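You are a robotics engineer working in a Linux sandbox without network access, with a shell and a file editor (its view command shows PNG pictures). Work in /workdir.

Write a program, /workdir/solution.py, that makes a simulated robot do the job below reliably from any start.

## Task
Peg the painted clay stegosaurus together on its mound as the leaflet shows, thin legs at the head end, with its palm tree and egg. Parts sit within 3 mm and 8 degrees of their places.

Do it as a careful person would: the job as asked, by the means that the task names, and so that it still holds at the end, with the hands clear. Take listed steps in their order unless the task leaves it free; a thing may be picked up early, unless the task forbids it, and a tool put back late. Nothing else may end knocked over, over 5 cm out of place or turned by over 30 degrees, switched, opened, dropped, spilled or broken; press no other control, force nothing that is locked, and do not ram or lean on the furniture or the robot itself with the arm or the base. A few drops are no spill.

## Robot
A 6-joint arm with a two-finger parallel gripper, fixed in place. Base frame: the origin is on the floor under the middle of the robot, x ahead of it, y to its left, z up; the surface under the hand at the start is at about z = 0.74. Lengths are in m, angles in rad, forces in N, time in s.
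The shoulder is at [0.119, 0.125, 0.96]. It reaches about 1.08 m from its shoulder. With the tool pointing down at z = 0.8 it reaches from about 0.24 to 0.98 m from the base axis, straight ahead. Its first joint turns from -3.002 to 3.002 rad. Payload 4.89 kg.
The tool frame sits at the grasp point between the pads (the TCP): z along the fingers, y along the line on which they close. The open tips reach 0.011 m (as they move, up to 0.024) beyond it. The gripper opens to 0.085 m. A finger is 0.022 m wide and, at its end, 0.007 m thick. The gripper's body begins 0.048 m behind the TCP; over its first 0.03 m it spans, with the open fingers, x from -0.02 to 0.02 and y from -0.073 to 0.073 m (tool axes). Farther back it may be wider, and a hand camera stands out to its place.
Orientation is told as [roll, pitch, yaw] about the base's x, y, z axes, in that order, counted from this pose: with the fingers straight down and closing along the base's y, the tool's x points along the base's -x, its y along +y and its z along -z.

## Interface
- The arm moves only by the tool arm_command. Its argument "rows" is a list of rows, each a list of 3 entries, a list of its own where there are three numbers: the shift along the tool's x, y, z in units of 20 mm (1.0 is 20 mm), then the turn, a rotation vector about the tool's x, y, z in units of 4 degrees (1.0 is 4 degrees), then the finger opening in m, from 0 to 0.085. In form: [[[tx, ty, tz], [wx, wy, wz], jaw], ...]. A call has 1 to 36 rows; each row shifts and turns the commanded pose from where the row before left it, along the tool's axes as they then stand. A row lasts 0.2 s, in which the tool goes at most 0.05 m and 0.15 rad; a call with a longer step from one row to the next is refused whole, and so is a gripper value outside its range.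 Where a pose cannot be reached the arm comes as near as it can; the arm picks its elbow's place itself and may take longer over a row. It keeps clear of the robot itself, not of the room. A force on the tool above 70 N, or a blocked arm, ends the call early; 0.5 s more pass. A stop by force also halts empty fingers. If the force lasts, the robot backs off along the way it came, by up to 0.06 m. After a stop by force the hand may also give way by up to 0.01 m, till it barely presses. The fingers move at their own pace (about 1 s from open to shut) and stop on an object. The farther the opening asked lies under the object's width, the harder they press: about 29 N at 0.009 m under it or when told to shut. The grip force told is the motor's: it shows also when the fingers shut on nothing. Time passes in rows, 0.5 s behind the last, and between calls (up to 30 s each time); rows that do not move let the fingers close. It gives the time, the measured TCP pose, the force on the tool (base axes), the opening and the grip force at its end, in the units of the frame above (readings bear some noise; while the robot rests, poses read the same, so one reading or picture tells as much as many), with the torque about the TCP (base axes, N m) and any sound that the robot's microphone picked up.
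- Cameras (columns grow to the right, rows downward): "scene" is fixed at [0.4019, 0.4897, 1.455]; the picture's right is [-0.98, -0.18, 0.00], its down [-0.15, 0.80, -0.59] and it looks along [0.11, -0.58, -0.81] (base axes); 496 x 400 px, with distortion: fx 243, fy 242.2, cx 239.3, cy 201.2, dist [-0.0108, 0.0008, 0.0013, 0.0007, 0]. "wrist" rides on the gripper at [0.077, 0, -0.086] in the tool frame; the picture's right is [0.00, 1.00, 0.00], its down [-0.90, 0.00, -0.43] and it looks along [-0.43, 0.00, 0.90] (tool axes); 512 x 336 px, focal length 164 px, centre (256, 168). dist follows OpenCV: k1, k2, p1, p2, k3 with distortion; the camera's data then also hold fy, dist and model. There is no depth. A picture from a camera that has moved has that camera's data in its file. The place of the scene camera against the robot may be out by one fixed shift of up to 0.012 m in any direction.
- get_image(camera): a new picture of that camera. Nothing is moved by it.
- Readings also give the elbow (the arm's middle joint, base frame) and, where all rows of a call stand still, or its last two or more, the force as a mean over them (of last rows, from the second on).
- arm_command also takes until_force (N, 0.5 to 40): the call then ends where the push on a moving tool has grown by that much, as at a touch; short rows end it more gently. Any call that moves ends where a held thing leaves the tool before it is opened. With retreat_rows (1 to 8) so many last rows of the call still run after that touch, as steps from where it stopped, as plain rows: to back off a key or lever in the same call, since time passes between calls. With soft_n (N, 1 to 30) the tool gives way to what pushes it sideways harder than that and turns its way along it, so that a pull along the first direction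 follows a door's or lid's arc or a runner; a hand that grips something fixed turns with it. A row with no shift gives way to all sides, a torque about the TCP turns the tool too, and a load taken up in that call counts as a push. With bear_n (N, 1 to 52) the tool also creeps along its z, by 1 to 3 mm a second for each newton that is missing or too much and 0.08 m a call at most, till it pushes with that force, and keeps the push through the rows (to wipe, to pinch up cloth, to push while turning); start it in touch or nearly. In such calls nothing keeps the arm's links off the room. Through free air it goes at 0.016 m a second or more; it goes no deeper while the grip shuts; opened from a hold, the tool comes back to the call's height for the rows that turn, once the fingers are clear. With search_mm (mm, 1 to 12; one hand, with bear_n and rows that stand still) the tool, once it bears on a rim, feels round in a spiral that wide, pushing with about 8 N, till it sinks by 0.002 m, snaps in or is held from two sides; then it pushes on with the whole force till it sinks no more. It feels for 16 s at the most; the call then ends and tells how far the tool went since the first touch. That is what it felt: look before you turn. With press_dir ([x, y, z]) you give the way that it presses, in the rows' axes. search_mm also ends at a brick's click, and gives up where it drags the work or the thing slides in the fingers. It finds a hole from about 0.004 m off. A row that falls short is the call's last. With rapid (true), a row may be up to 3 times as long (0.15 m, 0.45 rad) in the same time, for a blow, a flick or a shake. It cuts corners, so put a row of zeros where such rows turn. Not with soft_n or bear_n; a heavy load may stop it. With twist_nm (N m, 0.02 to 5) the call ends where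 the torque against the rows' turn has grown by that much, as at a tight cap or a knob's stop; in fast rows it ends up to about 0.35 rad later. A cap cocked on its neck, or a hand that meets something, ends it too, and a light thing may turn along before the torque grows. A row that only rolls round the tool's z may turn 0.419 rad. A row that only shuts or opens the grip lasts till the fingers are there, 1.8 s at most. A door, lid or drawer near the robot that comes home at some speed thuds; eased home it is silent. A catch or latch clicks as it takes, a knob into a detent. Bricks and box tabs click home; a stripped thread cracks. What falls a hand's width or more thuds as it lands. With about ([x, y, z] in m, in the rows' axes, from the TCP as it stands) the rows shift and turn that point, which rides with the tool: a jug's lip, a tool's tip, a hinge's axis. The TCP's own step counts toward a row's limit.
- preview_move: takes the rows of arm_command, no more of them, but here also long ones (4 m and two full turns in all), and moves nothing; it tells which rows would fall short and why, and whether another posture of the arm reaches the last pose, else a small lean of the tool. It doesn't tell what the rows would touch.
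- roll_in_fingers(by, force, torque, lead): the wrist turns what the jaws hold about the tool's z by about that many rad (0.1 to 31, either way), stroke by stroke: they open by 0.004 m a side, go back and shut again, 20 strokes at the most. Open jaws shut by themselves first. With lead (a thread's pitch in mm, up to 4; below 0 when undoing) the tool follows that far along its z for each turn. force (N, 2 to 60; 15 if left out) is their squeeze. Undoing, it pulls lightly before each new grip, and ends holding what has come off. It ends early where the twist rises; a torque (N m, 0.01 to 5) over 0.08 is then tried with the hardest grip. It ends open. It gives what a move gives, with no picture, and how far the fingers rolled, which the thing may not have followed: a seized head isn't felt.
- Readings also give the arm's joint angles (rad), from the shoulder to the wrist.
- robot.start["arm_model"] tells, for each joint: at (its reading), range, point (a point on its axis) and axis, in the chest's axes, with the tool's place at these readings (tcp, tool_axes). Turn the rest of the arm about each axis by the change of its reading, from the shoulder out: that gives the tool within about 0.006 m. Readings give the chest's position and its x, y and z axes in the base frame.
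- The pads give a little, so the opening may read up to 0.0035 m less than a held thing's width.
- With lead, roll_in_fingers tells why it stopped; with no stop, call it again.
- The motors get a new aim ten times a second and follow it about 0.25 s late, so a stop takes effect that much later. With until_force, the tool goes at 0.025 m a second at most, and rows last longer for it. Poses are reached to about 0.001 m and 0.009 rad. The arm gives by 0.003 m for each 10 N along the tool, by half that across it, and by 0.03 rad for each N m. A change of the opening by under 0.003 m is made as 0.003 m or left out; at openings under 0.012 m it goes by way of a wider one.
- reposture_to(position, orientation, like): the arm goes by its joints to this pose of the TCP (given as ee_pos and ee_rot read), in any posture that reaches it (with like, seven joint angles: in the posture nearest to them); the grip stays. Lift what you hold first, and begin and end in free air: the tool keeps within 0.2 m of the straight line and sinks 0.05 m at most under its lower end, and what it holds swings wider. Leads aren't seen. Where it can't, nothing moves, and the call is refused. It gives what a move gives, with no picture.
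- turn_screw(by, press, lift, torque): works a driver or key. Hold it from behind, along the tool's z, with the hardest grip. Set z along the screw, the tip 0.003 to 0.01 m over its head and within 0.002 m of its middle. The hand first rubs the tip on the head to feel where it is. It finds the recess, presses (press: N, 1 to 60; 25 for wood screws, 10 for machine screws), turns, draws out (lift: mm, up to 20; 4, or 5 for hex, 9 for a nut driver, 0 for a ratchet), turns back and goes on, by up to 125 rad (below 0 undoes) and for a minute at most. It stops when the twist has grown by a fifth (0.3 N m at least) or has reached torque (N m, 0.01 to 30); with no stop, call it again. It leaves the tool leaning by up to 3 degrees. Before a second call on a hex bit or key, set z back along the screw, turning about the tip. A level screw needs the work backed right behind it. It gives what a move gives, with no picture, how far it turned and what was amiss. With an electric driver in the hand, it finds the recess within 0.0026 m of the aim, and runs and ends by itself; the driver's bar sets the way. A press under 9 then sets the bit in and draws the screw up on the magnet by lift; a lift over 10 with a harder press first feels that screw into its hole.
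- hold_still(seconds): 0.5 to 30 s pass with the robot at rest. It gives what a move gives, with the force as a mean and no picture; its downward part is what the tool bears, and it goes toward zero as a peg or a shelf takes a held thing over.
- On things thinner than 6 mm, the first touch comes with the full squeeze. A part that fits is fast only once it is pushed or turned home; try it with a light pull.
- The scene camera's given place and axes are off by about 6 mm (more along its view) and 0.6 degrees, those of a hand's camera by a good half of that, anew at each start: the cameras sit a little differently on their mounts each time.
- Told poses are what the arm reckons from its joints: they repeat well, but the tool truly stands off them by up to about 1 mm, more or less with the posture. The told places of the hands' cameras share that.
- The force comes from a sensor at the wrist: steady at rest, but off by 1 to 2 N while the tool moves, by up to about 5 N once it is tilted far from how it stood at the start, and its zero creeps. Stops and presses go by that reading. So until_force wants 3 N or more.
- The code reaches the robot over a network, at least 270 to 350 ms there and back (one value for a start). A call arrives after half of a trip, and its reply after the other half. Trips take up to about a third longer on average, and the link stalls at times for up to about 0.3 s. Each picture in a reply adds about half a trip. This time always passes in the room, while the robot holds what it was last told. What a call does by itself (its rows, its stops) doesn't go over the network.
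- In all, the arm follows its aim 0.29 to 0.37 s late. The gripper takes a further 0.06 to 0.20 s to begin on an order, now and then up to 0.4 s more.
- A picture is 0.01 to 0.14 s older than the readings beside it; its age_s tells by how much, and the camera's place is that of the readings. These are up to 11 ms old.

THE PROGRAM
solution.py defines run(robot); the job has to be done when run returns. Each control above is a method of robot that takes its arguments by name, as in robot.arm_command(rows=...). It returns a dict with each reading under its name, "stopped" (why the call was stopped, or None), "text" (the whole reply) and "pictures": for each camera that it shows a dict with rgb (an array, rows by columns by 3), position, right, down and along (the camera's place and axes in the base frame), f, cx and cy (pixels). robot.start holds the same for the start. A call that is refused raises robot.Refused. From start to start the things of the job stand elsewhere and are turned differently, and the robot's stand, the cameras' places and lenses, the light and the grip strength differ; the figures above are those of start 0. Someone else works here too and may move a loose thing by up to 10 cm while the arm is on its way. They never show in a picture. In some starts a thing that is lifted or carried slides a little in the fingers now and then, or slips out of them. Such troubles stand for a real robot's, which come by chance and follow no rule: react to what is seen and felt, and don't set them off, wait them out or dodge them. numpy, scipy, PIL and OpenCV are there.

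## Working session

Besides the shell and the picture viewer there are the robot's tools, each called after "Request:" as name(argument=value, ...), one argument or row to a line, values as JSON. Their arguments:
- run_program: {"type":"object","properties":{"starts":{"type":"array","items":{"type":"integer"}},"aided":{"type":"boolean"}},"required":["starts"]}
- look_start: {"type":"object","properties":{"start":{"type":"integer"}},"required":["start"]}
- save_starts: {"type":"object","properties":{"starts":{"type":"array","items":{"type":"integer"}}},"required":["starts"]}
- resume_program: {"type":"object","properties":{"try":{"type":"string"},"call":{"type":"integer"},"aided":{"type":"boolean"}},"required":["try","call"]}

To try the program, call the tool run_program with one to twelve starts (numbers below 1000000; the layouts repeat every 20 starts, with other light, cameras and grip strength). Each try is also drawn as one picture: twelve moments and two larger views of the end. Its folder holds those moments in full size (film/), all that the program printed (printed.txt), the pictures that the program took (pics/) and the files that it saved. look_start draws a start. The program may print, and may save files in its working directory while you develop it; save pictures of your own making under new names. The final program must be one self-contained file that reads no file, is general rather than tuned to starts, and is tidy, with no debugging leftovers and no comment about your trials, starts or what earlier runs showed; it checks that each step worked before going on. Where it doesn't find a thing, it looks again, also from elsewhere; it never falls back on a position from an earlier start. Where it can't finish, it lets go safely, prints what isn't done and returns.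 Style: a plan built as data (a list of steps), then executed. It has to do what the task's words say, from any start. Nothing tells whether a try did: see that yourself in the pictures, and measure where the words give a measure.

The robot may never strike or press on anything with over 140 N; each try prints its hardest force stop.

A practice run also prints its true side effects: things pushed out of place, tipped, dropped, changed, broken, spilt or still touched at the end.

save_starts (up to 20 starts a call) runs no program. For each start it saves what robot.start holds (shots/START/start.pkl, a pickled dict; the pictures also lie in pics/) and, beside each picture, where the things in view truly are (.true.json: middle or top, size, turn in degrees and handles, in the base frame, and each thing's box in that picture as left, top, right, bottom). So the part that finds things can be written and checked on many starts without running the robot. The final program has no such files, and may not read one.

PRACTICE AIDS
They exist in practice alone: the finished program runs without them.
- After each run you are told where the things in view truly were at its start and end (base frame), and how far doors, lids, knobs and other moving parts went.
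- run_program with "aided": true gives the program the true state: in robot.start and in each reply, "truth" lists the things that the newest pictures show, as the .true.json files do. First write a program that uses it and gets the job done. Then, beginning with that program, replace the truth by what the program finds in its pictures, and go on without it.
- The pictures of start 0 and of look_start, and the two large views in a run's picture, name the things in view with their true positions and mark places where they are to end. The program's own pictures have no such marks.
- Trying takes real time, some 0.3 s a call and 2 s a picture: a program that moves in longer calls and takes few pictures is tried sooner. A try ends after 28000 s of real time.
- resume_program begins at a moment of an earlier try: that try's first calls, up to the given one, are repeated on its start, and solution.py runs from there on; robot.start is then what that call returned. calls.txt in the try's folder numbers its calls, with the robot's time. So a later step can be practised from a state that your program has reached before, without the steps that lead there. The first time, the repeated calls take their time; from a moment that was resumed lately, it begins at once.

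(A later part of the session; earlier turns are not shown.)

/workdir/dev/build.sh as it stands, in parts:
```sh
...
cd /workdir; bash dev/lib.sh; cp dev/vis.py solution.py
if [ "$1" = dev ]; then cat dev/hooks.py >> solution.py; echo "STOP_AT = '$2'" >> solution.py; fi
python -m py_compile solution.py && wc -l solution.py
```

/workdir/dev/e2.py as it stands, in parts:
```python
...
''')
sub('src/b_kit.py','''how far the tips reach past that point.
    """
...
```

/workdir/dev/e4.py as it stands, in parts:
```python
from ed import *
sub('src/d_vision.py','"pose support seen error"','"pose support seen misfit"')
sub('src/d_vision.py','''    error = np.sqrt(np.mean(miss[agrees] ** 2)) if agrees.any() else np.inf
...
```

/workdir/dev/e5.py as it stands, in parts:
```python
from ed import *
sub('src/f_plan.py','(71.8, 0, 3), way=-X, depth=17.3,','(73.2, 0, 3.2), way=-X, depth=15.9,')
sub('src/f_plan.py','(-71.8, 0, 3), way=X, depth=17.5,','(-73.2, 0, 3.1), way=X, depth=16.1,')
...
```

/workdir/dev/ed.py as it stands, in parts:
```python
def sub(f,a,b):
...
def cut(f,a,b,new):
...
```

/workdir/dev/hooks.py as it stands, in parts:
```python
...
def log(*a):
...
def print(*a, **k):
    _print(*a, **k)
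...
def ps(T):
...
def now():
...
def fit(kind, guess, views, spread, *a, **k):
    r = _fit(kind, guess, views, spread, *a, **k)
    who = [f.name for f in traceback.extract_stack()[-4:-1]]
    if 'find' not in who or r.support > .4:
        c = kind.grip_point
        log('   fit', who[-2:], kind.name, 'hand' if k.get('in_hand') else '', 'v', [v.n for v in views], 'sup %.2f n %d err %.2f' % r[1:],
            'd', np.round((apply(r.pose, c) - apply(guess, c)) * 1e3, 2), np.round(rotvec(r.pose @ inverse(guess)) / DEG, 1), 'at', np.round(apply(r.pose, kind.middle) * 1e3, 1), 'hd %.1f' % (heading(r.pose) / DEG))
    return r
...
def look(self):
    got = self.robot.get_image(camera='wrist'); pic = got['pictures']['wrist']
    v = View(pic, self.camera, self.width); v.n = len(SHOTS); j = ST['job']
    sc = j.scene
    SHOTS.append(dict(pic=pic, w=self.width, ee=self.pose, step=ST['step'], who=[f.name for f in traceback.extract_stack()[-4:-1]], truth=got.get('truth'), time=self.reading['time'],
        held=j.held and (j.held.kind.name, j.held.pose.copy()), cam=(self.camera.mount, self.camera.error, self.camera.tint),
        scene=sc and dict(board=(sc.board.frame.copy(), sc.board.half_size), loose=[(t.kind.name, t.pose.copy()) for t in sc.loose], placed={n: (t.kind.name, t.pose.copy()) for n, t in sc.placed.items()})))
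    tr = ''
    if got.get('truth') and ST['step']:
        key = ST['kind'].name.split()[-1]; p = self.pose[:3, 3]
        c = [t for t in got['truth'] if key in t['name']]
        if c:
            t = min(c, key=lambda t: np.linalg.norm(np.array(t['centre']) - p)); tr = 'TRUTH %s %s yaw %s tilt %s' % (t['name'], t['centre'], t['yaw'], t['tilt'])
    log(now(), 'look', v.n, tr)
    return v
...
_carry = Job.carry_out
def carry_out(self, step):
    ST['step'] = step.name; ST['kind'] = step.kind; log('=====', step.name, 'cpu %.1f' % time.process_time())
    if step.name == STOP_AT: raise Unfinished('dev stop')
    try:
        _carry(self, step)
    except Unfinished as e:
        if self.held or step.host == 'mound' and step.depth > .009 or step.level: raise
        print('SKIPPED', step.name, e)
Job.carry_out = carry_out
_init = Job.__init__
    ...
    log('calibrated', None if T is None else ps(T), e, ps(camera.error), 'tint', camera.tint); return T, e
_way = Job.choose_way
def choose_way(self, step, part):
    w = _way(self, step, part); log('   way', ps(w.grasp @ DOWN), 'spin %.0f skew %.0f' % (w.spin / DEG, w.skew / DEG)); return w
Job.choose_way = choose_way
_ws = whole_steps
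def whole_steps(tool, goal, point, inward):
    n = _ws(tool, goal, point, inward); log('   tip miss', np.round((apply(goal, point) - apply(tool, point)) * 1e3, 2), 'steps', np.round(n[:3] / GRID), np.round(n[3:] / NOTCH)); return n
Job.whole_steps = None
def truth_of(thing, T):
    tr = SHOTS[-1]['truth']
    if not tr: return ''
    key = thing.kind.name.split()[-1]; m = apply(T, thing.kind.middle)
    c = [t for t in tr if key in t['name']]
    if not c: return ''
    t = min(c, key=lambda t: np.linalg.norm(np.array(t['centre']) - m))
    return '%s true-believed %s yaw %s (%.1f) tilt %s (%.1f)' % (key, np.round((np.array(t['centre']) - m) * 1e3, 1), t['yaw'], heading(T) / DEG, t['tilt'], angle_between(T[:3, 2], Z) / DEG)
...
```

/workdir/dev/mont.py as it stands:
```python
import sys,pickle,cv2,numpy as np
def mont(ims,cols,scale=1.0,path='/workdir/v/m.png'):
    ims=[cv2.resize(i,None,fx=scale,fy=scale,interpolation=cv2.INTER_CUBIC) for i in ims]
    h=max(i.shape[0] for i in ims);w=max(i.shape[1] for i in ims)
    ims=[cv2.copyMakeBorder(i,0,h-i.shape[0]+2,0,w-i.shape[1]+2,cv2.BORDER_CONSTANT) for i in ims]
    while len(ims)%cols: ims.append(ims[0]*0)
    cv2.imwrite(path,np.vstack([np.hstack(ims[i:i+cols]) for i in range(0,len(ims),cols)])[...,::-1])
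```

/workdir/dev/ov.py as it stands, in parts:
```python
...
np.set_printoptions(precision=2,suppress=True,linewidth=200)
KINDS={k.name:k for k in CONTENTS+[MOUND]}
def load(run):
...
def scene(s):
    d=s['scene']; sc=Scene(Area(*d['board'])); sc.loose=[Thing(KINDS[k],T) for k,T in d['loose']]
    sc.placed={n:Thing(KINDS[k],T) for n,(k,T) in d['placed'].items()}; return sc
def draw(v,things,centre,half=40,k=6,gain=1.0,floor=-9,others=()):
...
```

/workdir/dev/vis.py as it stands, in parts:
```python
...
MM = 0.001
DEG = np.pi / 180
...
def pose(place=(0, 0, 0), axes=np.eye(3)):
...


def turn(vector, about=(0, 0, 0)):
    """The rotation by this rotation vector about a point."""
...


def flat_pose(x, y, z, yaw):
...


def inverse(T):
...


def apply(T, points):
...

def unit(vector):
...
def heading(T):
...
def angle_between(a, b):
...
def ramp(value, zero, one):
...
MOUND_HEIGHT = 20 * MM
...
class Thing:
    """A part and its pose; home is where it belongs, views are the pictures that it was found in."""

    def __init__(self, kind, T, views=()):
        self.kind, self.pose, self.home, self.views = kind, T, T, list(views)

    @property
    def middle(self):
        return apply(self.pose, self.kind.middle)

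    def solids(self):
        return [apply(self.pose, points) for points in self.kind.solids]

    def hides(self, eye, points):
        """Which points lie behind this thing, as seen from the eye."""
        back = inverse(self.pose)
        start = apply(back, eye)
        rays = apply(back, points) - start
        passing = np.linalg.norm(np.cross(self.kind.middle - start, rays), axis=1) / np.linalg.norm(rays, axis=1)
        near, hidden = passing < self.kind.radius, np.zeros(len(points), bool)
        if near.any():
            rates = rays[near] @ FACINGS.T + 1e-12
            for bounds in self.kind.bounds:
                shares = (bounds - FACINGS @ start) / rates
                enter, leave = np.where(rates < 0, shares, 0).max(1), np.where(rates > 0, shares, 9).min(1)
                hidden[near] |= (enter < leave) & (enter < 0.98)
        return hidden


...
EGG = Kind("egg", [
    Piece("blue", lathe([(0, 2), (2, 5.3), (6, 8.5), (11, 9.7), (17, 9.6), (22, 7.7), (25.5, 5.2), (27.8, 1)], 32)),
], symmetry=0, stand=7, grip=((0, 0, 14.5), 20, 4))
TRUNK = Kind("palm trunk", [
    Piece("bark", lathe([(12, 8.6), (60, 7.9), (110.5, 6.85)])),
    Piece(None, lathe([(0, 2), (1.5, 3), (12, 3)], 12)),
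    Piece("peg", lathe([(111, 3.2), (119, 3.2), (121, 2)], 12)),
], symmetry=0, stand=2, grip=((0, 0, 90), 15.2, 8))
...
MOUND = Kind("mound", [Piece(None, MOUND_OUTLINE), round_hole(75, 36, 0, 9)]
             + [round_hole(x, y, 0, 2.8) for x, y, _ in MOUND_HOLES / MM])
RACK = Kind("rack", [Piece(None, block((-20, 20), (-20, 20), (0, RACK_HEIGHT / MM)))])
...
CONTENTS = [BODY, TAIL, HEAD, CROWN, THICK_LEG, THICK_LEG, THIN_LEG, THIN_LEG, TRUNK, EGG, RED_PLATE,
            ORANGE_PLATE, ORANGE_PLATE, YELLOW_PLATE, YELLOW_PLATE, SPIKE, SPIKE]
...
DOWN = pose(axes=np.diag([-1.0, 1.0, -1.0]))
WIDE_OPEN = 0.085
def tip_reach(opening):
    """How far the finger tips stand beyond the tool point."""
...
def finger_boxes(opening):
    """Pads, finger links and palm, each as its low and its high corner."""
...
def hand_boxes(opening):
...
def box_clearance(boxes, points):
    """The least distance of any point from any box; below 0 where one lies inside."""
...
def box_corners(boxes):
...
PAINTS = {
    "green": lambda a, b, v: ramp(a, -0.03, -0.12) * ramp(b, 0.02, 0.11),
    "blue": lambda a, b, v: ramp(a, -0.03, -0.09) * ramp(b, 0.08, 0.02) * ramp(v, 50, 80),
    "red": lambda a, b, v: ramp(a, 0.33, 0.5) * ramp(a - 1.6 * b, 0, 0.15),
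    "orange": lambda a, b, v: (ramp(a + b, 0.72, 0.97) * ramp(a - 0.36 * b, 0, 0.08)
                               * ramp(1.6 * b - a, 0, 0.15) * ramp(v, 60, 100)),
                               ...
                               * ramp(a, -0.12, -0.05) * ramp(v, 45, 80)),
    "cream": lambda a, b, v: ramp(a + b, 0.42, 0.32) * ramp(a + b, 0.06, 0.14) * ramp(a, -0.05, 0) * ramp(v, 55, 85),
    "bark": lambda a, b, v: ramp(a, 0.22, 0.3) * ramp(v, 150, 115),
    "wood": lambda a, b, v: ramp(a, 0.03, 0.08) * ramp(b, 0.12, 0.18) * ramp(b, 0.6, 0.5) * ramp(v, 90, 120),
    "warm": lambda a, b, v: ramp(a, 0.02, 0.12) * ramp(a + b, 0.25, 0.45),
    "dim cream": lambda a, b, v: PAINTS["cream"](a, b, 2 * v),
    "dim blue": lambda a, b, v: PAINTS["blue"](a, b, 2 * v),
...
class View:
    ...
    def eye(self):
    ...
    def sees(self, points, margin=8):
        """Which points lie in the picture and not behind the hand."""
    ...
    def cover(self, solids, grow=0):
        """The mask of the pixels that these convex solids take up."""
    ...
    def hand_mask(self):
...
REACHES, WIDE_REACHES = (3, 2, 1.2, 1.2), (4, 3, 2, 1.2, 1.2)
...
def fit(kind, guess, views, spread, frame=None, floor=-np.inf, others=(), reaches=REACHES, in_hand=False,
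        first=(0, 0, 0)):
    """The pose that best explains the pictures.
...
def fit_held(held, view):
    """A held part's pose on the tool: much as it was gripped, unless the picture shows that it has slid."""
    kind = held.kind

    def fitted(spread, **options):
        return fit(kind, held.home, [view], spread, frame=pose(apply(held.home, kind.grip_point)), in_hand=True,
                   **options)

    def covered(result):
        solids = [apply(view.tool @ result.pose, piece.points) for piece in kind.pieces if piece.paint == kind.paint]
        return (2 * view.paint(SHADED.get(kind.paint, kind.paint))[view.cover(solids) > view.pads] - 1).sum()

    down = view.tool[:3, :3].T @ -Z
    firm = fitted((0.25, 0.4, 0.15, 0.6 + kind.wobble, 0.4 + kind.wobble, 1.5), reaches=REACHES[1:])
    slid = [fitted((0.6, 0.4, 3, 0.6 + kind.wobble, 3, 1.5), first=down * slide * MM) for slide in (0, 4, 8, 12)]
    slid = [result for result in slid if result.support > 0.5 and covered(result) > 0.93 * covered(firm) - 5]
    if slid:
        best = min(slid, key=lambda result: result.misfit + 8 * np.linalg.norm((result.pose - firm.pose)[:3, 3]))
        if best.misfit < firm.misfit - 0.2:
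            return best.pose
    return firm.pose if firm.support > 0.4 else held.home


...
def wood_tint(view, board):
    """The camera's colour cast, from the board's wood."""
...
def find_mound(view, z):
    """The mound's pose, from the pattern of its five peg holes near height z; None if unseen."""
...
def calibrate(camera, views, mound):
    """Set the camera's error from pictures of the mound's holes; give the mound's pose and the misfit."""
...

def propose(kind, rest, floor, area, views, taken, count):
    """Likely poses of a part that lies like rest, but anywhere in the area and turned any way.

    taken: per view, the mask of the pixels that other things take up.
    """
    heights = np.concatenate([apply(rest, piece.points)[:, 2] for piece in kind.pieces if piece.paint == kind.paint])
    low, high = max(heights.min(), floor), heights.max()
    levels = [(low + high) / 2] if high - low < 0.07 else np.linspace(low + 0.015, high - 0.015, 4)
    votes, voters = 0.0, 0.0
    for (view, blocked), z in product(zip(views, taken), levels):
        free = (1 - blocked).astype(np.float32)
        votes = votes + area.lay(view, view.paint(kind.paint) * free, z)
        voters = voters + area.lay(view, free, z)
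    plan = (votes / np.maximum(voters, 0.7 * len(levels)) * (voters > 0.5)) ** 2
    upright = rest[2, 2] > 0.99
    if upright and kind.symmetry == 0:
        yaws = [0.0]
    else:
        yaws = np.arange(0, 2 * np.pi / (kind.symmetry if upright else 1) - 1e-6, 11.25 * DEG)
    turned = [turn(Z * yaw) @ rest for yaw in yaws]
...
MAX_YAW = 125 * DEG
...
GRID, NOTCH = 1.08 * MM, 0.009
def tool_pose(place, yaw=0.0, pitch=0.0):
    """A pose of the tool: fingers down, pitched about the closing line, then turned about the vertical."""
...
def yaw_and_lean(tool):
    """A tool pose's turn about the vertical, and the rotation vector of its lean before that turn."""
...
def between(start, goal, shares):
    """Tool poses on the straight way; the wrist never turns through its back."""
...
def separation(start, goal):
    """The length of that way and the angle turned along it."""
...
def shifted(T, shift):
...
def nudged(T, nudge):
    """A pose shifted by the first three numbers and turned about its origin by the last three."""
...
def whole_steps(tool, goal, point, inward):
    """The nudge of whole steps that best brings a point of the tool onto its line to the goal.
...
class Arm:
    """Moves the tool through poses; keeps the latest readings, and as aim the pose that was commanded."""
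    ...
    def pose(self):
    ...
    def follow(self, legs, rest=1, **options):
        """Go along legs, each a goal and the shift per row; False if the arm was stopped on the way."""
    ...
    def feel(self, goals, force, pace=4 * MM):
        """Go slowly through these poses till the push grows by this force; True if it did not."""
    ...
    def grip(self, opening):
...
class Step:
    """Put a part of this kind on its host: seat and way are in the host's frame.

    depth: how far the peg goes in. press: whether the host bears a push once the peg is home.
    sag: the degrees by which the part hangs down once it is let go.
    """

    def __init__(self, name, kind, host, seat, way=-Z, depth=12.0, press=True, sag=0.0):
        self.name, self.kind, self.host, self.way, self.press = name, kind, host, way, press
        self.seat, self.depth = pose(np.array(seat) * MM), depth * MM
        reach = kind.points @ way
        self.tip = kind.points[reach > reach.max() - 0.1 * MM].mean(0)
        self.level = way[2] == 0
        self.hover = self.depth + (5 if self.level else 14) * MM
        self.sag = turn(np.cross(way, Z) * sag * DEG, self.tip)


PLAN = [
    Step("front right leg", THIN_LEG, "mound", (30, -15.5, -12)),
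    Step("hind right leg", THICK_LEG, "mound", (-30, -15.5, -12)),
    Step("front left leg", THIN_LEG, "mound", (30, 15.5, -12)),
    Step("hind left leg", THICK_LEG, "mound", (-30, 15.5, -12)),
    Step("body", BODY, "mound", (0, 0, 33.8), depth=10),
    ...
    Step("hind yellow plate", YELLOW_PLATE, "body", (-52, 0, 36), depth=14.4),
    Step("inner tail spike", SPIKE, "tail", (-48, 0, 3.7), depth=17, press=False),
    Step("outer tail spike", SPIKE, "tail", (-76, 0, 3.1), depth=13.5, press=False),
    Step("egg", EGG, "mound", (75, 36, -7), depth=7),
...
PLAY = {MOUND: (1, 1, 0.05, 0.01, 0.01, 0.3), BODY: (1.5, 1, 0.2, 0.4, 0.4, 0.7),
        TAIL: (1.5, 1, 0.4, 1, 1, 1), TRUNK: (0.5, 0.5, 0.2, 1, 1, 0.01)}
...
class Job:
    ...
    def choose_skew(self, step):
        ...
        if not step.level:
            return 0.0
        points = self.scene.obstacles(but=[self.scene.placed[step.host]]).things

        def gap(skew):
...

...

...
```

```bash
cd /workdir && cp -r src dev/src_012
cd dev && python - <<'E'
from ed import *
sub('src/d_vision.py','''    "cream": lambda a, b, v: ramp(a + b, 0.42, 0.32) * ramp(a + b, 0.06, 0.14) * ramp(a, -0.05, 0) * ramp(v, 55, 85),
''','''    "pale": lambda a, b, v: ramp(a + b, 0.42, 0.32) * ramp(a + b, 0.06, 0.14) * ramp(a, -0.05, 0) * ramp(v, 55, 85),
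    "glare": lambda a, b, v: ramp(a + b, 0.2, 0.14) * ramp(a, -0.14, -0.09) * ramp(v, 238, 250),
    "cream": lambda a, b, v: np.maximum(PAINTS["pale"](a, b, v), PAINTS["glare"](a, b, v)),
''')
sub('src/d_vision.py','''PAINTS["cream"](a, b, 2 * v),''','''np.maximum(PAINTS["pale"](a, b, 2 * v), PAINTS["glare"](a, b, v)),''')
sub('src/d_vision.py','''    slid = [fitted((0.6, 0.4, 3, 0.6 + kind.wobble, 3, 1.5), first=down * slide * MM) for slide in (0, 4, 8, 12)]
''','''    spread = (0.6, 0.4, 3, 0.6 + kind.wobble, 0.5 if kind is EGG else 3, 1.5)
    slid = [fitted(spread, first=down * slide * MM) for slide in (0, 4, 8, 12)]
''')
sub('src/b_kit.py','''    """A part and its pose; home is where it belongs, views are the pictures that it was found in."""

    def __init__(self, kind, T, views=()):
        self.kind, self.pose, self.home, self.views = kind, T, T, list(views)
''','''    """A part and its pose; home is the pose that it began with, views are the pictures that it was found in.

    standing: whether it stands upright on the board or in a rack.
    """

    def __init__(self, kind, T, views=(), standing=False):
        self.kind, self.pose, self.home, self.views, self.standing = kind, T, T, list(views), standing
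''')
sub('src/f_plan.py','''    sag: the degrees by which the part hangs down once it is let go.
    """

    def __init__(self, name, kind, host, seat, way=-Z, depth=12.0, press=True, sag=0.0):
        self.name, self.kind, self.host, self.way, self.press = name, kind, host, way, press
        self.seat, self.depth = pose(np.array(seat) * MM), depth * MM
''','''    sag: the degrees by which the part hangs down once it is let go.
    lean: the degrees by which it is set toward the head, to stand upright on a host that sags.
    """

    def __init__(self, name, kind, host, seat, way=-Z, depth=12.0, press=True, sag=0.0, lean=0.0):
        self.name, self.kind, self.host, self.way, self.press = name, kind, host, way, press
        self.depth = depth * MM
        self.seat = pose(np.array(seat) * MM) @ turn(Y * lean * DEG, Z * self.depth * 0.7)
''')
sub('src/f_plan.py','depth=17, press=False)','depth=17, press=False, lean=2.5)')
sub('src/f_plan.py','depth=13.5, press=False)','depth=13.5, press=False, lean=3.5)')
E
cat > ../src/g_scene.py <<'E'
# ---------------------------------------------------------------------------------------------
# What is known of the table, and what the hand has to keep clear of
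# ---------------------------------------------------------------------------------------------

GOOD_SUPPORT, SOME_SUPPORT = 0.55, 0.35


class Obstacles:
    """Points on things, and the ground, which is what the work stands on."""

    def __init__(self, points, ground, floor):
        self.points, self.ground, self.floor = points, ground, floor
        self.ground_points = np.vstack([np.zeros((0, 3))] + [apply(thing.pose, thing.kind.skin) for thing in ground])

    def gaps(self, tool, boxes, held=None):
        """How far the hand, with what it holds, is from things and from the ground at this pose."""
        corners = apply(tool, box_corners(boxes))
        lowest = corners[:, 2].min()
        if held:
            lowest = min(lowest, apply(tool @ held.pose, held.kind.points)[:, 2].min())
        gaps = []
        for points in (self.points, self.ground_points):
            points = apply(inverse(tool), points[points[:, 2] > lowest - 0.02])
            gaps.append(min(box_clearance(boxes, points),
                            held.kind.gap(apply(inverse(held.pose), points)) if held else np.inf))
        if gaps[1] < 6 * MM:
            gaps += [thing.kind.gap(apply(inverse(thing.pose), corners)) for thing in self.ground]
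        return np.array([gaps[0], min(*gaps[1:], lowest - self.floor)])


class Scene:
    """The board, the loose parts, and by name what is fixed: the mound, the racks and the pegged parts."""

    def __init__(self, board):
        self.board, self.loose, self.fixed = board, [], {}

    @property
    def floor(self):
        return self.board.frame[2, 3]

    def things(self, but=()):
        return [thing for thing in self.loose + list(self.fixed.values()) if thing not in but]

    def parts(self, but=()):
        return [thing for thing in self.things(but) if thing.kind in CONTENTS]

    def missing(self):
        """The kinds that are not all known, each with the number that lacks."""
        known = [thing.kind for thing in self.things()]
        return {kind: CONTENTS.count(kind) - known.count(kind) for kind in CONTENTS
                if CONTENTS.count(kind) > known.count(kind)}

    def seat(self, step):
        return self.fixed[step.host].pose @ step.seat

    def obstacles(self, but=(), host=None):
        """A host counts as ground. A leaning fence behind the board stands for the leaflet."""
        depth, length = self.board.half_size
        fence = apply(self.board.frame, [[depth + 0.02 + 0.4 * z, y, z] for z in np.arange(0, 0.2, 0.01)
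                                         for y in np.arange(-length, length, 0.01)])
        parts = self.parts(but=[*but, host])
        return Obstacles(np.vstack([fence] + [apply(part.pose, part.kind.skin) for part in parts]),
                         self.things(but=[*but, *parts]), self.floor)

    def measure(self, part, views, slack, reaches=REACHES):
        """Fit a loose part; slack is in mm."""
        spin = 0.01 if part.kind.symmetry == 0 else 2 * slack
        spread, floor = (slack, slack, slack, 2 * slack, 2 * slack, spin), -np.inf
        if part.standing:
            spread, floor = (slack, slack, 0.2, 0.05, 0.05, spin), self.floor + part.kind.stand + part.kind.sunk + MM
        return fit(part.kind, part.pose, views, spread, frame=part.pose @ pose(part.kind.middle), reaches=reaches,
                   floor=floor, others=self.parts(but=[part]))

    def measure_host(self, step, views):
        host = self.fixed[step.host]
        result = fit(host.kind, host.home, views, PLAY[host.kind], frame=host.home, others=self.parts(but=[host]))
        if result.support > 0.4:
            host.pose = result.pose

    def stand_off(self, step, views):
        """How far a pegged part stands out of its hole; None if the pictures do not show it there."""
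        part = self.fixed[step.name]
        self.measure_host(step, views)
        seat = self.seat(step) @ step.sag
        home = seat @ turn(Z * heading(inverse(self.fixed[step.host].home @ step.seat) @ part.home))
        spread = (*(0.7 + 2.5 * abs(step.way)), 2, 2, 2 if part.kind.symmetry else 0.01)
        result = min((fit(part.kind, home, views, spread, frame=seat, others=self.parts(but=[part]),
                          first=-step.way * out * MM) for out in (0, 6)), key=lambda result: result.misfit)
        if result.support < 0.4 or angle_between(result.pose[:3, 2], home[:3, 2]) > 12 * DEG:
            return None
        part.pose = result.pose
        return (home - result.pose)[:3, 3] @ seat[:3, :3] @ step.way

    def free_masks(self, views):
        """Per view, the pixels that neither the hand nor a known part takes up."""
        known = [points for thing in self.parts() for points in thing.solids()]
        return [1 - (view.hand_mask() | view.cover(known, grow=1)) for view in views]

    def candidates(self, kind, views, count):
        """Standing parts of this kind that the pictures may show, each with its support, the surest first."""
        rest = pose(Z * (self.floor + kind.stand))
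        guesses = propose(kind, rest, self.floor + kind.stand + kind.sunk, self.board, views,
                          self.free_masks(views), count)
        if kind.symmetry == 1:
            guesses += [turn(Z * np.pi, apply(T, kind.paint_middle)) @ T for T in guesses]
        found = []
        for T in guesses:
            middle = apply(T, kind.middle)
            near = sorted((view for view in views if view.sees(middle[None])[0]),
                          key=lambda view: np.linalg.norm(view.eye[:3, 3] - middle))[:3]
            result = self.measure(Thing(kind, T, standing=True), near, 4, reaches=WIDE_REACHES)
            found.append((result.support, Thing(kind, result.pose, near, standing=True)))
        return sorted(found, key=lambda item: -item[0])

    def is_free(self, point):
        return all(part.kind.gap(apply(inverse(part.pose), point[None])) > 2 * MM for part in self.parts())

    def add_parts(self, views):
        """Note the missing parts that these pictures show standing; gives the places that are in doubt."""
        doubts = []
        for kind, wanted in self.missing().items():
            for support, part in self.candidates(kind, views, wanted + 3):
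                if kind in self.missing() and self.is_free(part.middle):
                    if support > GOOD_SUPPORT:
                        self.add_part(part)
                    elif support > SOME_SUPPORT:
                        doubts.append(part.middle)
        return doubts

    def add_part(self, part):
        self.loose.append(part)
        racks = [thing for thing in self.things() if thing.kind is RACK]
        if part.kind.stand and all(np.linalg.norm((rack.pose - part.pose)[:2, 3]) > 0.01 for rack in racks):
            self.fixed[f"rack {len(racks)}"] = Thing(RACK, flat_pose(*part.pose[:2, 3], self.floor,
                                                                     heading(self.board.frame)))
E
python - <<'E'
from ed import *
sub('src/d_vision.py','def propose(kind, rest, floor, area, views, taken, count):','def propose(kind, rest, floor, area, views, masks, count):')
sub('src/d_vision.py','taken: per view, the mask of the pixels that other things take up.','masks: per view, the pixels that other things leave free.')
sub('src/d_vision.py','''    for (view, blocked), z in product(zip(views, taken), levels):
        free = (1 - blocked).astype(np.float32)
''','''    for (view, mask), z in product(zip(views, masks), levels):
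        free = mask.astype(np.float32)
''')
E
cat > ../src/h_ways.py <<'E'
# ---------------------------------------------------------------------------------------------
# Choosing how to hold a part
# ---------------------------------------------------------------------------------------------

# A way to do a step: the tool's pose on the part, the part's turn on its seat, and its skew on entering.
Way = namedtuple("Way", "grasp spin skew")


def pick_opening(kind):
    return min(kind.width + 15 * MM, WIDE_OPEN)


def release_opening(kind):
    return max(kind.width + 8 * MM, 16 * MM)


def crowding(gaps):
    """What it costs to have the hand this near to things and to the ground."""
    if gaps.min() < 0.5 * MM:
        return np.inf
    return np.maximum(np.array([5.5, 2.5]) - gaps / MM, 0) @ (0.7, 1.5)


def grasps(kind):
    """Poses of the tool on a part, each with a cost: upright and central ones are cheapest."""
    yaws = np.arange(0, 360, {0: 15, 8: 45}.get(kind.symmetry, 180)) * DEG
    pegs = [piece.points.mean(0) for piece in kind.pieces if piece.paint == "peg"]
    for yaw, pitch, slide, higher in product(yaws, (0, -8, 8, -16, 16, -24, 24), (0, -3, 3), (0, 1.5)):
        grasp = (tool_pose(kind.grip_point + Z * higher * MM, yaw, pitch * DEG)
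                 @ pose((slide * MM, 0, kind.overlap - tip_reach(kind.width))))
        peg_hidden = any((peg - kind.grip_point) @ grasp[:3, 0] < -0.02 for peg in pegs)
        yield abs(pitch) / 8 + abs(slide) / 3 + higher / 2 + 6 * peg_hidden, grasp


def entry(scene, step, way, left):
    """The part's pose on its way in, with this much left to go."""
    skew = way.skew * ramp(left, step.depth - 7 * MM, step.depth - 2 * MM)
    return scene.seat(step) @ pose(-step.way * left) @ turn(Z * skew, step.tip) @ turn(Z * way.spin)


def choose_skew(scene, step):
    """The least skew with which a part passes its neighbours on a level way in."""
    if not step.level:
        return 0.0
    points = scene.obstacles(host=scene.fixed[step.host]).points

    def gap(skew):
        poses = [entry(scene, step, Way(None, 0.0, skew), left) for left in np.linspace(0, step.hover, 10)]
        return min(min(step.kind.gap(apply(inverse(T), points)) for T in poses), 3 * MM)

    return max(np.array([0, 3, -3, 6, -6, 8, -8]) * DEG, key=gap)


def choose_way(scene, step, part, spins=None):
    """The cheapest grasp that leaves the hand room both where the part is and where it goes; None if none does."""
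    kind, seat = step.kind, scene.seat(step)
    obstacles = scene.obstacles(but=[part], host=scene.fixed[step.host])
    if spins is None and kind.symmetry:
        spins = np.arange(kind.symmetry) * 2 * np.pi / kind.symmetry
    elif spins is None:
        spins = heading(part.pose) - heading(seat) + np.arange(4) * np.pi / 2
    options = []
    for (cost, grasp), spin in product(grasps(kind), spins):
        there, here = seat @ turn(Z * spin) @ grasp, part.pose @ grasp
        yaws = np.array([yaw_and_lean(here)[0], yaw_and_lean(there)[0]])
        if abs(yaws).max() < MAX_YAW:
            cost += 3 * abs(yaws[0] - yaws[1]) + 0.3 * abs(yaws[1]) + 0.01 * yaws[1]
            cost += 0.8 * abs(np.sin(2 * (yaws[1] - heading(seat))))
            options.append((cost, grasp, spin, here, there))
    least, best = np.inf, None
    for cost, grasp, spin, here, there in sorted(options, key=lambda option: option[0]):
        if cost > least:
            break
        total = cost + crowding(obstacles.gaps(there, hand_boxes(release_opening(kind))))
        if total < least:
            total += crowding(obstacles.gaps(here, hand_boxes(pick_opening(kind))))
        if total < least:
            least, best = total, Way(grasp, spin, 0.0)
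    return best
E
cat > ../src/i_peg.py <<'E'
# ---------------------------------------------------------------------------------------------
# Putting a peg in its hole
# ---------------------------------------------------------------------------------------------

FAST, CARRY, SLOW = 0.04, 0.03, 0.005
TOUCH, LEAD_IN = 3.0, 5.0

# Where to try next, in mm across the way in, when a peg meets the rim of its hole.
SEARCH = [(0, 0), (0, 0), (1.4, 0), (-1.4, 0), (0, 1.3), (0, -1.3), (2.8, 0), (-2.8, 0),
          (1.4, 1.3), (-1.4, 1.3), (1.4, -1.3), (-1.4, -1.3)]


class Pegging:
    """One go at a hole with the held part. Its progress is told as the way that is left to the seat."""

    def __init__(self, arm, scene, held, step, way, offset=(0, 0)):
        self.arm, self.scene, self.held, self.step, self.way = arm, scene, held, step, way
        self.inward = scene.seat(step)[:3, :3] @ step.way
        first = Z if step.level else unit(np.cross(arm.pose[:3, 1], self.inward))
        self.shift = (offset[0] * first + offset[1] * np.cross(self.inward, first)) * MM
        self.tip, self.nudge, self.free = apply(held.pose, step.tip), np.zeros(6), arm.force
        self.bearable = 2.0 if step.level else np.inf if step.press else 1.0

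    def tool(self, left):
        return shifted(entry(self.scene, self.step, self.way, left), self.shift) @ inverse(self.held.pose)

    def left(self):
        return (apply(self.tool(0), self.tip) - apply(self.arm.pose, self.tip)) @ self.inward

    def resistance(self):
        return (self.free - self.arm.force) @ self.inward

    def advance(self, lefts, force, pace=4 * MM):
        return self.arm.feel([nudged(self.tool(left), self.nudge) for left in lefts], force, pace)

    def line_up(self):
        """Bring the peg's tip onto the hole's axis, just before the mouth; False if it met something."""
        going = True
        for left in self.step.depth + np.array((4.4, 3.3, 2.2) if self.step.level else (6.5, 4.3, 2.2)) * MM:
            going = going and self.advance([left], TOUCH)
            correction = whole_steps(self.arm.pose, self.tool(left), self.tip, self.inward)
            self.nudge += correction
            self.nudge[:3] += self.inward * np.round((self.left() - left) / GRID) * GRID * going
            if not correction.any():
                break
        self.free = self.arm.force
        return going

    def enter(self):
        """True once the tip has passed the mouth."""
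        depth = self.step.depth
        if self.line_up():
            self.advance([depth + MM, depth - 2 * MM, depth - 4.5 * MM], LEAD_IN, 3 * MM)
        return self.left() < depth - 2.5 * MM and self.resistance() < self.bearable

    def drive_home(self):
        """True once the part is felt to be home, or is so near that it drops there when it is let go."""
        step = self.step
        obstacles = self.scene.obstacles(host=self.scene.fixed[step.host])
        room = obstacles.gaps(self.tool(0), hand_boxes(release_opening(step.kind)))[1]
        cramped = room < 0.5 * MM and not step.level
        stop = 3 * MM - room if cramped else 2 * MM
        self.advance([np.clip(step.depth - 7 * MM, stop, max(self.left(), stop)), stop], LEAD_IN)
        if self.left() > stop + 2.5 * MM:
            return False
        if cramped or not step.press:
            return self.resistance() < self.bearable
        for beyond in (1.5, 3, 4.5):
            if not self.advance([-beyond * MM], LEAD_IN, 2 * MM) or self.resistance() > 1.8:
                return self.left() < min(4.5 * MM, step.depth - 4 * MM)
        return False

    def back_out(self):
        lefts = [left for left in (self.step.depth - 7 * MM, self.step.depth - 2 * MM) if left > self.left()]
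        self.arm.follow([(nudged(self.tool(left), self.nudge), SLOW) for left in lefts + [self.step.hover]])
E
rm ../src/h_job.py; cat > ../src/j_job.py <<'E'
# ---------------------------------------------------------------------------------------------
# The job
# ---------------------------------------------------------------------------------------------

OVERVIEWS = [(0.65, 0.1, 1.06), (0.72, 0.1, 1.12), (0.55, -0.2, 1.1), (0.55, 0.4, 1.1)]
CEILING = 1.1
TRAVEL_GAP = 12 * MM
PROUD = 2.2 * MM
TRIES = 6


class Unfinished(Exception):
    """The job cannot go on."""


class Retry(Exception):
    """This try at a step has failed."""


def at_height(T, z):
    return shifted(T, Z * (z - T[2, 3]))


def rise_over(thing, tool):
    """How far the tool has to rise for the finger tips to clear the thing."""
    tips = apply(tool, box_corners(finger_boxes(thing.kind.width)))[:, 2].min()
    return apply(thing.pose, thing.kind.points)[:, 2].max() - tips + TRAVEL_GAP


class Job:
    """Carries out the plan. held is the part in the hand, with its pose on the tool, and taken is that part as it
    stood before; lost_at is where a part was last known that is missing now."""

    def __init__(self, robot):
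        self.arm = Arm(robot)
        self.scene = self.held = self.taken = self.lost_at = None

    # Moving about

    def travel(self, goal, opening=None, first=()):
        """Go up, across at the lowest clear height, and down; first are legs to begin with."""
        arm = self.arm
        start = first[-1][0] if first else arm.aim
        boxes = hand_boxes(arm.width)
        if opening is not None:
            arm.jaw = opening
            boxes = np.concatenate([boxes, finger_boxes(opening)])
        obstacles = self.scene.obstacles()
        length, angle = separation(start, goal)
        height = max(start[2, 3], goal[2, 3])
        for T in between(start, goal, np.linspace(0, 1, int(max(length / 0.01, angle / 0.12)) + 2)):
            while height < CEILING and obstacles.gaps(at_height(T, height), boxes, self.held).min() < TRAVEL_GAP:
                height += 5 * MM
        pace = CARRY if self.held else FAST
        legs = [(at_height(start, height), 0.02), (at_height(goal, height), pace), (goal, 0.015)]
        if not arm.follow(list(first) + legs):
            arm.follow([], rest=4)
            self.check_hold()
            self.rise(0.03)
            raise Retry("the arm was stopped on its way")

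    def rise(self, height):
        self.arm.follow([(shifted(self.arm.aim, Z * height), 0.012)])

    def look(self):
        view = self.arm.look()
        if self.held:
            view.held = [Thing(self.held.kind, view.tool @ self.held.pose)]
        return view

    def look_at(self, point, yaw=0.0, pitch=0.0, distance=0.1):
        """A picture with the point before the open fingers, from farther off if the hand needs the room.

        The angles are in degrees; with no yaw the camera looks across the board.
        """
        obstacles = self.scene.obstacles()
        tool = tool_pose(point, heading(self.scene.board.frame) + yaw * DEG, pitch * DEG) @ pose((-0.025, 0, -distance))
        while tool[2, 3] < CEILING and obstacles.gaps(tool, hand_boxes(WIDE_OPEN)).min() < TRAVEL_GAP + 5 * MM:
            tool = tool @ pose(-Z * 0.01)
        self.travel(tool, WIDE_OPEN)
        return self.look()

    # Looking things over

    def scan(self, height):
        """Pictures of the whole board, from this height over it."""
        board = self.scene.board
        ends = np.linspace(-1, 1, 5) * (board.half_size[1] - 0.08)
        places = [apply(board.frame, (0.025, y, height)) for y in ends]
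        if np.linalg.norm(places[-1] - self.arm.pose[:3, 3]) < np.linalg.norm(places[0] - self.arm.pose[:3, 3]):
            places.reverse()
        views = []
        for place in places:
            self.travel(tool_pose(place, heading(board.frame)), WIDE_OPEN)
            views.append(self.look())
        return views

    def find_board(self):
        self.arm.jaw = WIDE_OPEN
        for place in OVERVIEWS:
            self.arm.follow([(at_height(self.arm.aim, place[2]), FAST), (tool_pose(place), FAST)])
            view = self.look()
            board = find_board(view)
            if board:
                self.arm.camera.tint = wood_tint(view, board)
                return board
        raise Unfinished("the board was not found")

    def survey(self):
        """Find the board, the mound and the parts, and calibrate the camera on the mound."""
        scene = self.scene = Scene(self.find_board())
        views = []
        for height, further in [(0.19, 0.0), (0.16, 0.02), (0.23, 0.01)]:
            views += self.scan(height)
            sightings = [(find_mound(view, scene.floor + MOUND_HEIGHT), view) for view in views]
            sightings = [(T, view) for T, view in sightings if T is not None]
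            if not sightings:
                continue
            T, _ = min(sightings, key=lambda item: np.linalg.norm(item[0][:3, 3] - item[1].eye[:3, 3]))
            scene.fixed["mound"] = Thing(MOUND, T)
            scene.add_parts(views)
            least = further + (0.15 if TRUNK in scene.missing() else 0.05)
            close = [self.look_at(T[:3, 3], yaw, pitch, least + more)
                     for yaw, pitch, more in [(90, 0, 0), (90, -20, 0.06), (0, -25, 0.04), (0, 0, 0),
                                              (-90, -20, 0.06), (-90, 0, 0)]]
            T, misfit = calibrate(self.arm.camera, close + views, T)
            if misfit < 0.5:
                scene.board.frame[2, 3] = T[2, 3] - MOUND_HEIGHT
                scene.loose, scene.fixed = [], {"mound": Thing(MOUND, T)}
                scene.add_parts(views + close)
                return
        raise Unfinished("the mound was not made out")

    def seek(self):
        """Look for the missing parts: where one was lost, then all over, and closely wherever there is doubt."""
        scene = self.scene
        for height in (None, 0.19, 0.16):
            if not scene.missing() or height is None and self.lost_at is None:
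                continue
            views = self.scan(height) if height else self.look_around(self.lost_at, 0.15)
            for place in scene.add_parts(views)[:3]:
                if scene.missing():
                    scene.add_parts(self.look_around(place, 0.06))
        self.lost_at = None

    def look_around(self, point, distance):
        return [self.look_at(point, yaw, -10, distance) for yaw in (-40, 40)]

    # Taking and leaving a part

    def forget(self, part, why):
        self.lost_at = part.middle
        raise Retry(f"the {part.kind.name} {why}")

    def remeasure(self, part):
        """Measure a part anew from where the hand is; False if it is no longer there."""
        view = self.look()
        alone = self.scene.measure(part, [view], 1.5)
        if alone.support < SOME_SUPPORT:
            return False
        if np.linalg.norm(apply(alone.pose, part.kind.middle) - part.middle) > 2.5 * MM:
            part.pose, part.views = alone.pose, []
        part.views.append(view)
        part.pose = self.scene.measure(part, part.views, 1, REACHES[1:]).pose
        return True

    def close_on(self, part, grasp):
        """Go down to the part and grip it; False, with the hand clear again, if that fails."""
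        arm, kind = self.arm, part.kind
        rise = rise_over(part, part.pose @ grasp)
        self.travel(shifted(part.pose @ grasp, Z * rise), pick_opening(kind))
        if not self.remeasure(part):
            return False
        target = part.pose @ grasp
        if arm.feel([shifted(target, Z * (rise - 5 * MM)), target], TOUCH + 1) and self.remeasure(part):
            closing = arm.pose[:3, 1]
            aside = (part.pose @ grasp - arm.pose)[:3, 3] @ closing * closing
            if np.linalg.norm(aside) > 0.6 * GRID:
                arm.follow([(shifted(arm.aim, np.round(aside / GRID) * GRID), SLOW)])
            arm.grip(kind.width - 10 * MM)
            if self.grips(kind):
                in_hand = inverse(arm.pose) @ part.pose
                in_hand[1, 3] -= apply(in_hand, kind.grip_point)[1]
                self.held, self.taken = Thing(kind, in_hand), part
                return True
            arm.grip(pick_opening(kind))
        self.rise(rise)
        return False

    def pick(self, part, grasp):
        """Take a loose part; gives the first leg of the way up."""
        taken = self.close_on(part, grasp)
        self.scene.loose.remove(part)
        if not taken:
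            self.forget(part, "was not where it had been seen")
        return shifted(self.arm.aim, Z * (part.kind.sunk + 4 * MM)), SLOW

    def grips(self, kind):
        return abs(self.arm.width - kind.width) < 3.5 * MM

    def check_hold(self):
        if self.held and not self.grips(self.held.kind):
            kind, self.held = self.held.kind, None
            self.forget(Thing(kind, pose((*self.arm.pose[:2, 3], self.scene.floor))), "slipped out")

    def let_go(self):
        """Open the fingers and rise clear of the part."""
        part, self.held = Thing(self.held.kind, self.arm.pose @ self.held.pose), None
        self.arm.grip(release_opening(part.kind))
        self.rise(rise_over(part, self.arm.pose))

    def set_down(self, T, first=()):
        """Lower the held part to this pose till it touches, and leave it there."""
        goal = T @ inverse(self.held.pose)
        self.travel(shifted(goal, Z * (self.held.kind.sunk + 15 * MM)), first=first)
        self.arm.feel([goal, shifted(goal, -Z * 3 * MM)], TOUCH)
        self.scene.loose.append(Thing(self.held.kind, T, standing=self.taken.standing))
        self.let_go()

    # One step

    def sight(self, step):
        """Measure the part in the hand and its host, in one picture."""
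        view = self.arm.look()
        self.held.pose = fit_held(self.held, view)
        view.held = [Thing(self.held.kind, view.tool @ self.held.pose)]
        self.scene.measure_host(step, [view])

    def peg(self, step, way, lift):
        """Carry the held part to its hole, put it in and let go."""
        self.travel(entry(self.scene, step, way, step.hover) @ inverse(self.held.pose), first=[lift])
        self.check_hold()
        for offset in SEARCH:
            self.sight(step)
            pegging = Pegging(self.arm, self.scene, self.held, step, way, offset)
            if pegging.enter() and pegging.drive_home():
                break
            pegging.back_out()
            if not self.grips(step.kind):
                break
        else:
            raise Retry(f"the {step.name} would not go in")
        self.let_go()

    def push_on(self, step):
        """Take hold of a part that stands out of its hole, and drive it home."""
        part = self.scene.fixed[step.name]
        way = choose_way(self.scene, step, part, spins=[heading(inverse(self.scene.seat(step)) @ part.pose)])
        if way and self.close_on(part, way.grasp):
            del self.scene.fixed[step.name]
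            Pegging(self.arm, self.scene, self.held, step, way).drive_home()
            self.scene.fixed[step.name] = part
            self.let_go()

    def confirm(self, step, views):
        """Check by eye that a part is home. In doubt it is looked at from the side, and pushed on if it stands out."""
        part = self.scene.fixed[step.name]
        out = self.scene.stand_off(step, views)
        for attempt in range(3):
            if out is not None and out < PROUD:
                return True
            if attempt:
                self.push_on(step)
            part.views = [self.look_at(part.middle, yaw, -30, 0.06) for yaw in (-35, 35)]
            out = self.scene.stand_off(step, part.views)
            if out is None:
                del self.scene.fixed[step.name]
                self.forget(part, "did not stay")
        return out < PROUD

    def attempt(self, step):
        scene = self.scene
        self.seek()
        parts = [part for part in scene.loose if part.kind is step.kind]
        if not parts:
            raise Unfinished(f"the {step.name} was not found")
        part = min(parts, key=lambda part: np.linalg.norm(part.middle - scene.seat(step)[:3, 3]))
        way = choose_way(scene, step, part)
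        if way is None:
            raise Unfinished(f"there is no room for the hand at the {step.name}")
        lift = self.pick(part, way.grasp)
        self.peg(step, way._replace(skew=choose_skew(scene, step)), lift)
        scene.fixed[step.name] = Thing(step.kind, scene.fixed[step.host].home @ step.seat @ step.sag @ turn(Z * way.spin))
        self.confirm(step, [self.look()])

    def carry_out(self, step):
        for _ in range(TRIES):
            try:
                if self.held:
                    self.set_down(self.taken.pose)
                if step.name not in self.scene.fixed:
                    self.attempt(step)
                return
            except Retry as trouble:
                print(f"{step.name}: {trouble}")
        raise Unfinished(f"the {step.name} could not be put in place")

    # The end

    def inspect(self):
        """Look the finished model over from the side; gives the steps whose parts are not home."""
        middle = self.scene.fixed["body"].middle
        views = [self.look_at(middle + shift * self.scene.board.frame[:3, 1], yaw, -35, 0.06)
                 for shift, yaw in [(-0.09, 25), (0, 0), (0.06, -25)]]
        amiss = []
        for step in PLAN:
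            try:
                if step.host not in self.scene.fixed or not self.confirm(step, views):
                    amiss.append(step)
            except Retry as trouble:
                print(f"{step.name}: {trouble}")
                amiss.append(step)
        return amiss

    def withdraw(self):
        """Put back what is still held, and take the hand up out of the way."""
        if self.held:
            try:
                self.set_down(self.taken.pose)
            except Retry:
                self.arm.feel([at_height(self.arm.aim, self.scene.floor)], TOUCH)
                if self.held:
                    self.let_go()
        self.arm.follow([(at_height(self.arm.aim, max(self.arm.pose[2, 3], 1.0)), 0.02)])


def run(robot):
    job, amiss = Job(robot), []
    try:
        job.survey()
        for _ in range(2):
            for step in PLAN:
                job.carry_out(step)
            amiss = job.inspect()
            if all(step.name in job.scene.fixed for step in PLAN):
                break
    except (Unfinished, Retry, robot.Refused) as trouble:
        print(f"Stopped: {trouble}.")
    job.withdraw()
    undone = [step.name for step in PLAN if step in amiss or not job.scene or step.name not in job.scene.fixed]
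    print("Not done: " + ", ".join(undone) if undone else "The stegosaurus is complete.")
E
python - <<'E'
from ed import *
sub('dev/hooks.py','for n, t in sc.placed.items()','for n, t in sc.fixed.items()')
sub('dev/hooks.py',"if 'find' not in who or r.support > .4:","if ('candidates' not in who or r.support > .35) and 'fitted' not in who:")
cut('dev/hooks.py','    try:\n        _carry(self, step)','Job.carry_out = carry_out','    _carry(self, step)\n')
cut('dev/hooks.py','_way = Job.choose_way','_ws = whole_steps','''_way = choose_way
def choose_way(*a, **k):
    w = _way(*a, **k); log('   way', w and (ps(w.grasp @ DOWN), 'spin %.0f' % (w.spin / DEG))); return w
_off = Scene.stand_off
def stand_off(self, step, views):
    r = _off(self, step, views); log('   OFF', step.name, len(views), None if r is None else round(r * 1e3, 1)); return r
Scene.stand_off = stand_off
_insp = Job.inspect
def inspect(self):
    log('===== inspect'); ST['step'] = ''; return _insp(self)
Job.inspect = inspect
''')
sub('dev/hooks.py','self.scene.placed[step.host]','self.scene.fixed[step.host]')
sub('dev/ov.py','sc.placed={n','sc.fixed={n'); sub('dev/ov.py','CONTENTS+[MOUND]','CONTENTS+[MOUND,RACK]')
sub('dev/ov.py','Thing(KINDS[k],T) for k,T in d[\'loose\']','Thing(KINDS[k],T,standing=T[2,2]>.999) for k,T in d[\'loose\']')
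s=open('t3.py').read().replace('sc.placed','sc.fixed'); open('t3.py','w').write(s)
E
cd .. && bash dev/build.sh dev && python -m pyflakes dev/vis.py 2>&1 | head
```

```text
1662 solution.py
python3.13: No module named pyflakes
```

```bash
cd /workdir/dev && cat > t13.py <<'E'
from ov import *
import time
for run in sys.argv[1:]:
  for f in sorted(glob.glob('/workdir/runs/%s*/shots.pkl'%run)):
    S=pickle.load(open(f,'rb')); out=[]
    cal=[s for s in S if s['step']][0]; V=[view(s,cal['cam']) for s in S if not s['step']][1:12]
    sc=scene(cal); sc.loose=[]; sc.fixed={'mound':sc.fixed['mound']}
    sup={}
    _c=sc.candidates
    def c(kind,views,n):
        r=_c(kind,views,n); k=CONTENTS.count(kind); sup[kind.name]=(round(r[k-1][0],2) if len(r)>=k else None,[round(x[0],2) for x in r[k:k+1]]); return r
    sc.candidates=c; d=sc.add_parts(V)
    for s in S:
        if s['who'][-1]=='look' and s['who'][-2]=='place':
            sc2=scene(s); st=[p for p in PLAN if p.name==s['step']][0]
            r=sc2.stand_off(st,[view(s)]); out.append('x' if r is None else '%.1f'%(r*1e3))
    lo=sorted((v[0] or 0,k) for k,v in sup.items())[:2]
    print(f.split('/')[-2][4:],[k.name for k in sc.missing()],lo,' '.join(out))
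E
python t13.py 012 011_start3 010_start1
```

```text
start10 [] [(np.float64(0.76), 'palm trunk'), (np.float64(0.77), 'tail spike')] 0.2 -0.4 0.9 0.8 0.0 -1.2 0.3 -0.3 -0.6 1.5 1.0 0.4 1.1 4.4 -0.1 1.6 1.0
start11 [] [(np.float64(0.75), 'tail spike'), (np.float64(0.87), 'palm crown')] -0.4 -0.9 0.4 -0.1 0.1 -0.5 -0.3 0.3 1.1 2.7 1.5 0.7 2.2 3.8 -0.3 -0.2 0.6
start12 [] [(np.float64(0.78), 'tail spike'), (np.float64(0.87), 'yellow plate')] 0.4 -0.4 0.3 0.7 -0.4 -1.0 -0.3 0.1 2.2 1.6 1.9 0.8 0.6 2.9 -0.4 1.1 1.1
start13 [] [(np.float64(0.6), 'yellow plate'), (np.float64(0.66), 'palm trunk')] 1.0 0.1 0.6 -0.2 0.2 -1.0 0.0 0.0 2.4 2.1 1.9 0.8 0.9 -0.3 2.1 0.9
start14 [] [(np.float64(0.74), 'tail spike'), (np.float64(0.78), 'palm trunk')] -1.0 -1.3 -0.3 -0.3 -0.1 -0.4 -0.4 0.2 0.8 1.6 0.8 0.4 1.4 4.1 0.1 0.6 0.3
start15 [] [(np.float64(0.73), 'tail spike'), (np.float64(0.88), 'yellow plate')] -0.3 -0.4 0.3 0.4 -0.3 -0.6 0.2 0.4 1.3 1.2 1.1 1.3 1.6 3.5 0.3 1.5 0.4
start16 [] [(np.float64(0.76), 'tail spike'), (np.float64(0.79), 'palm crown')] -0.6 -1.3 0.4 -0.4 -0.7 -0.4 -0.4
start17 [] [(np.float64(0.8), 'tail spike'), (np.float64(0.86), 'palm trunk')] 0.0 -0.6 0.2 -0.5 -0.2 -0.7 -0.5 0.3 0.1 2.1 1.3 1.7 1.2 4.0 -0.1 1.5 0.9
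start18 [] [(np.float64(0.72), 'tail spike'), (np.float64(0.85), 'orange plate')] 0.4 -0.5 0.3 -0.3 -0.3 -0.4 -0.4 0.6 0.2 1.9 0.7 1.4 0.9 2.8 -0.0 0.9 1.0
start19 [] [(np.float64(0.74), 'tail spike'), (np.float64(0.88), 'palm trunk')] 0.3 -0.6 0.9 -1.0 -0.7 -0.9 -0.7
start21 [] [(np.float64(0.67), 'tail spike'), (np.float64(0.88), 'palm crown')] -0.2 -1.2 0.5 -0.8 -0.5 -0.5 0.0 0.4 -0.3 1.4 1.4 1.2 1.8 4.6 0.7 -1.1 -0.8
start41 [] [(np.float64(0.66), 'tail spike'), (np.float64(0.91), 'palm crown')] -0.5 -1.5 -0.6 -0.4 -0.7 -0.3 0.0 -0.1 1.4 1.5 0.7 0.4 1.9 2.0 0.1 -2.9 -0.9
start3 [] [(np.float64(0.77), 'tail spike'), (np.float64(0.9), 'red plate')] 0.1 -0.2 0.3 0.1 -0.1 2.5
start1 [] [(np.float64(0.79), 'tail spike'), (np.float64(0.87), 'palm crown')] 0.4 -0.8 0.6 -0.1 -0.2 -0.4 2.1 0.8 1.8 1.2 x 0.2 0.6 2.3 -0.0 2.1 0.6
```

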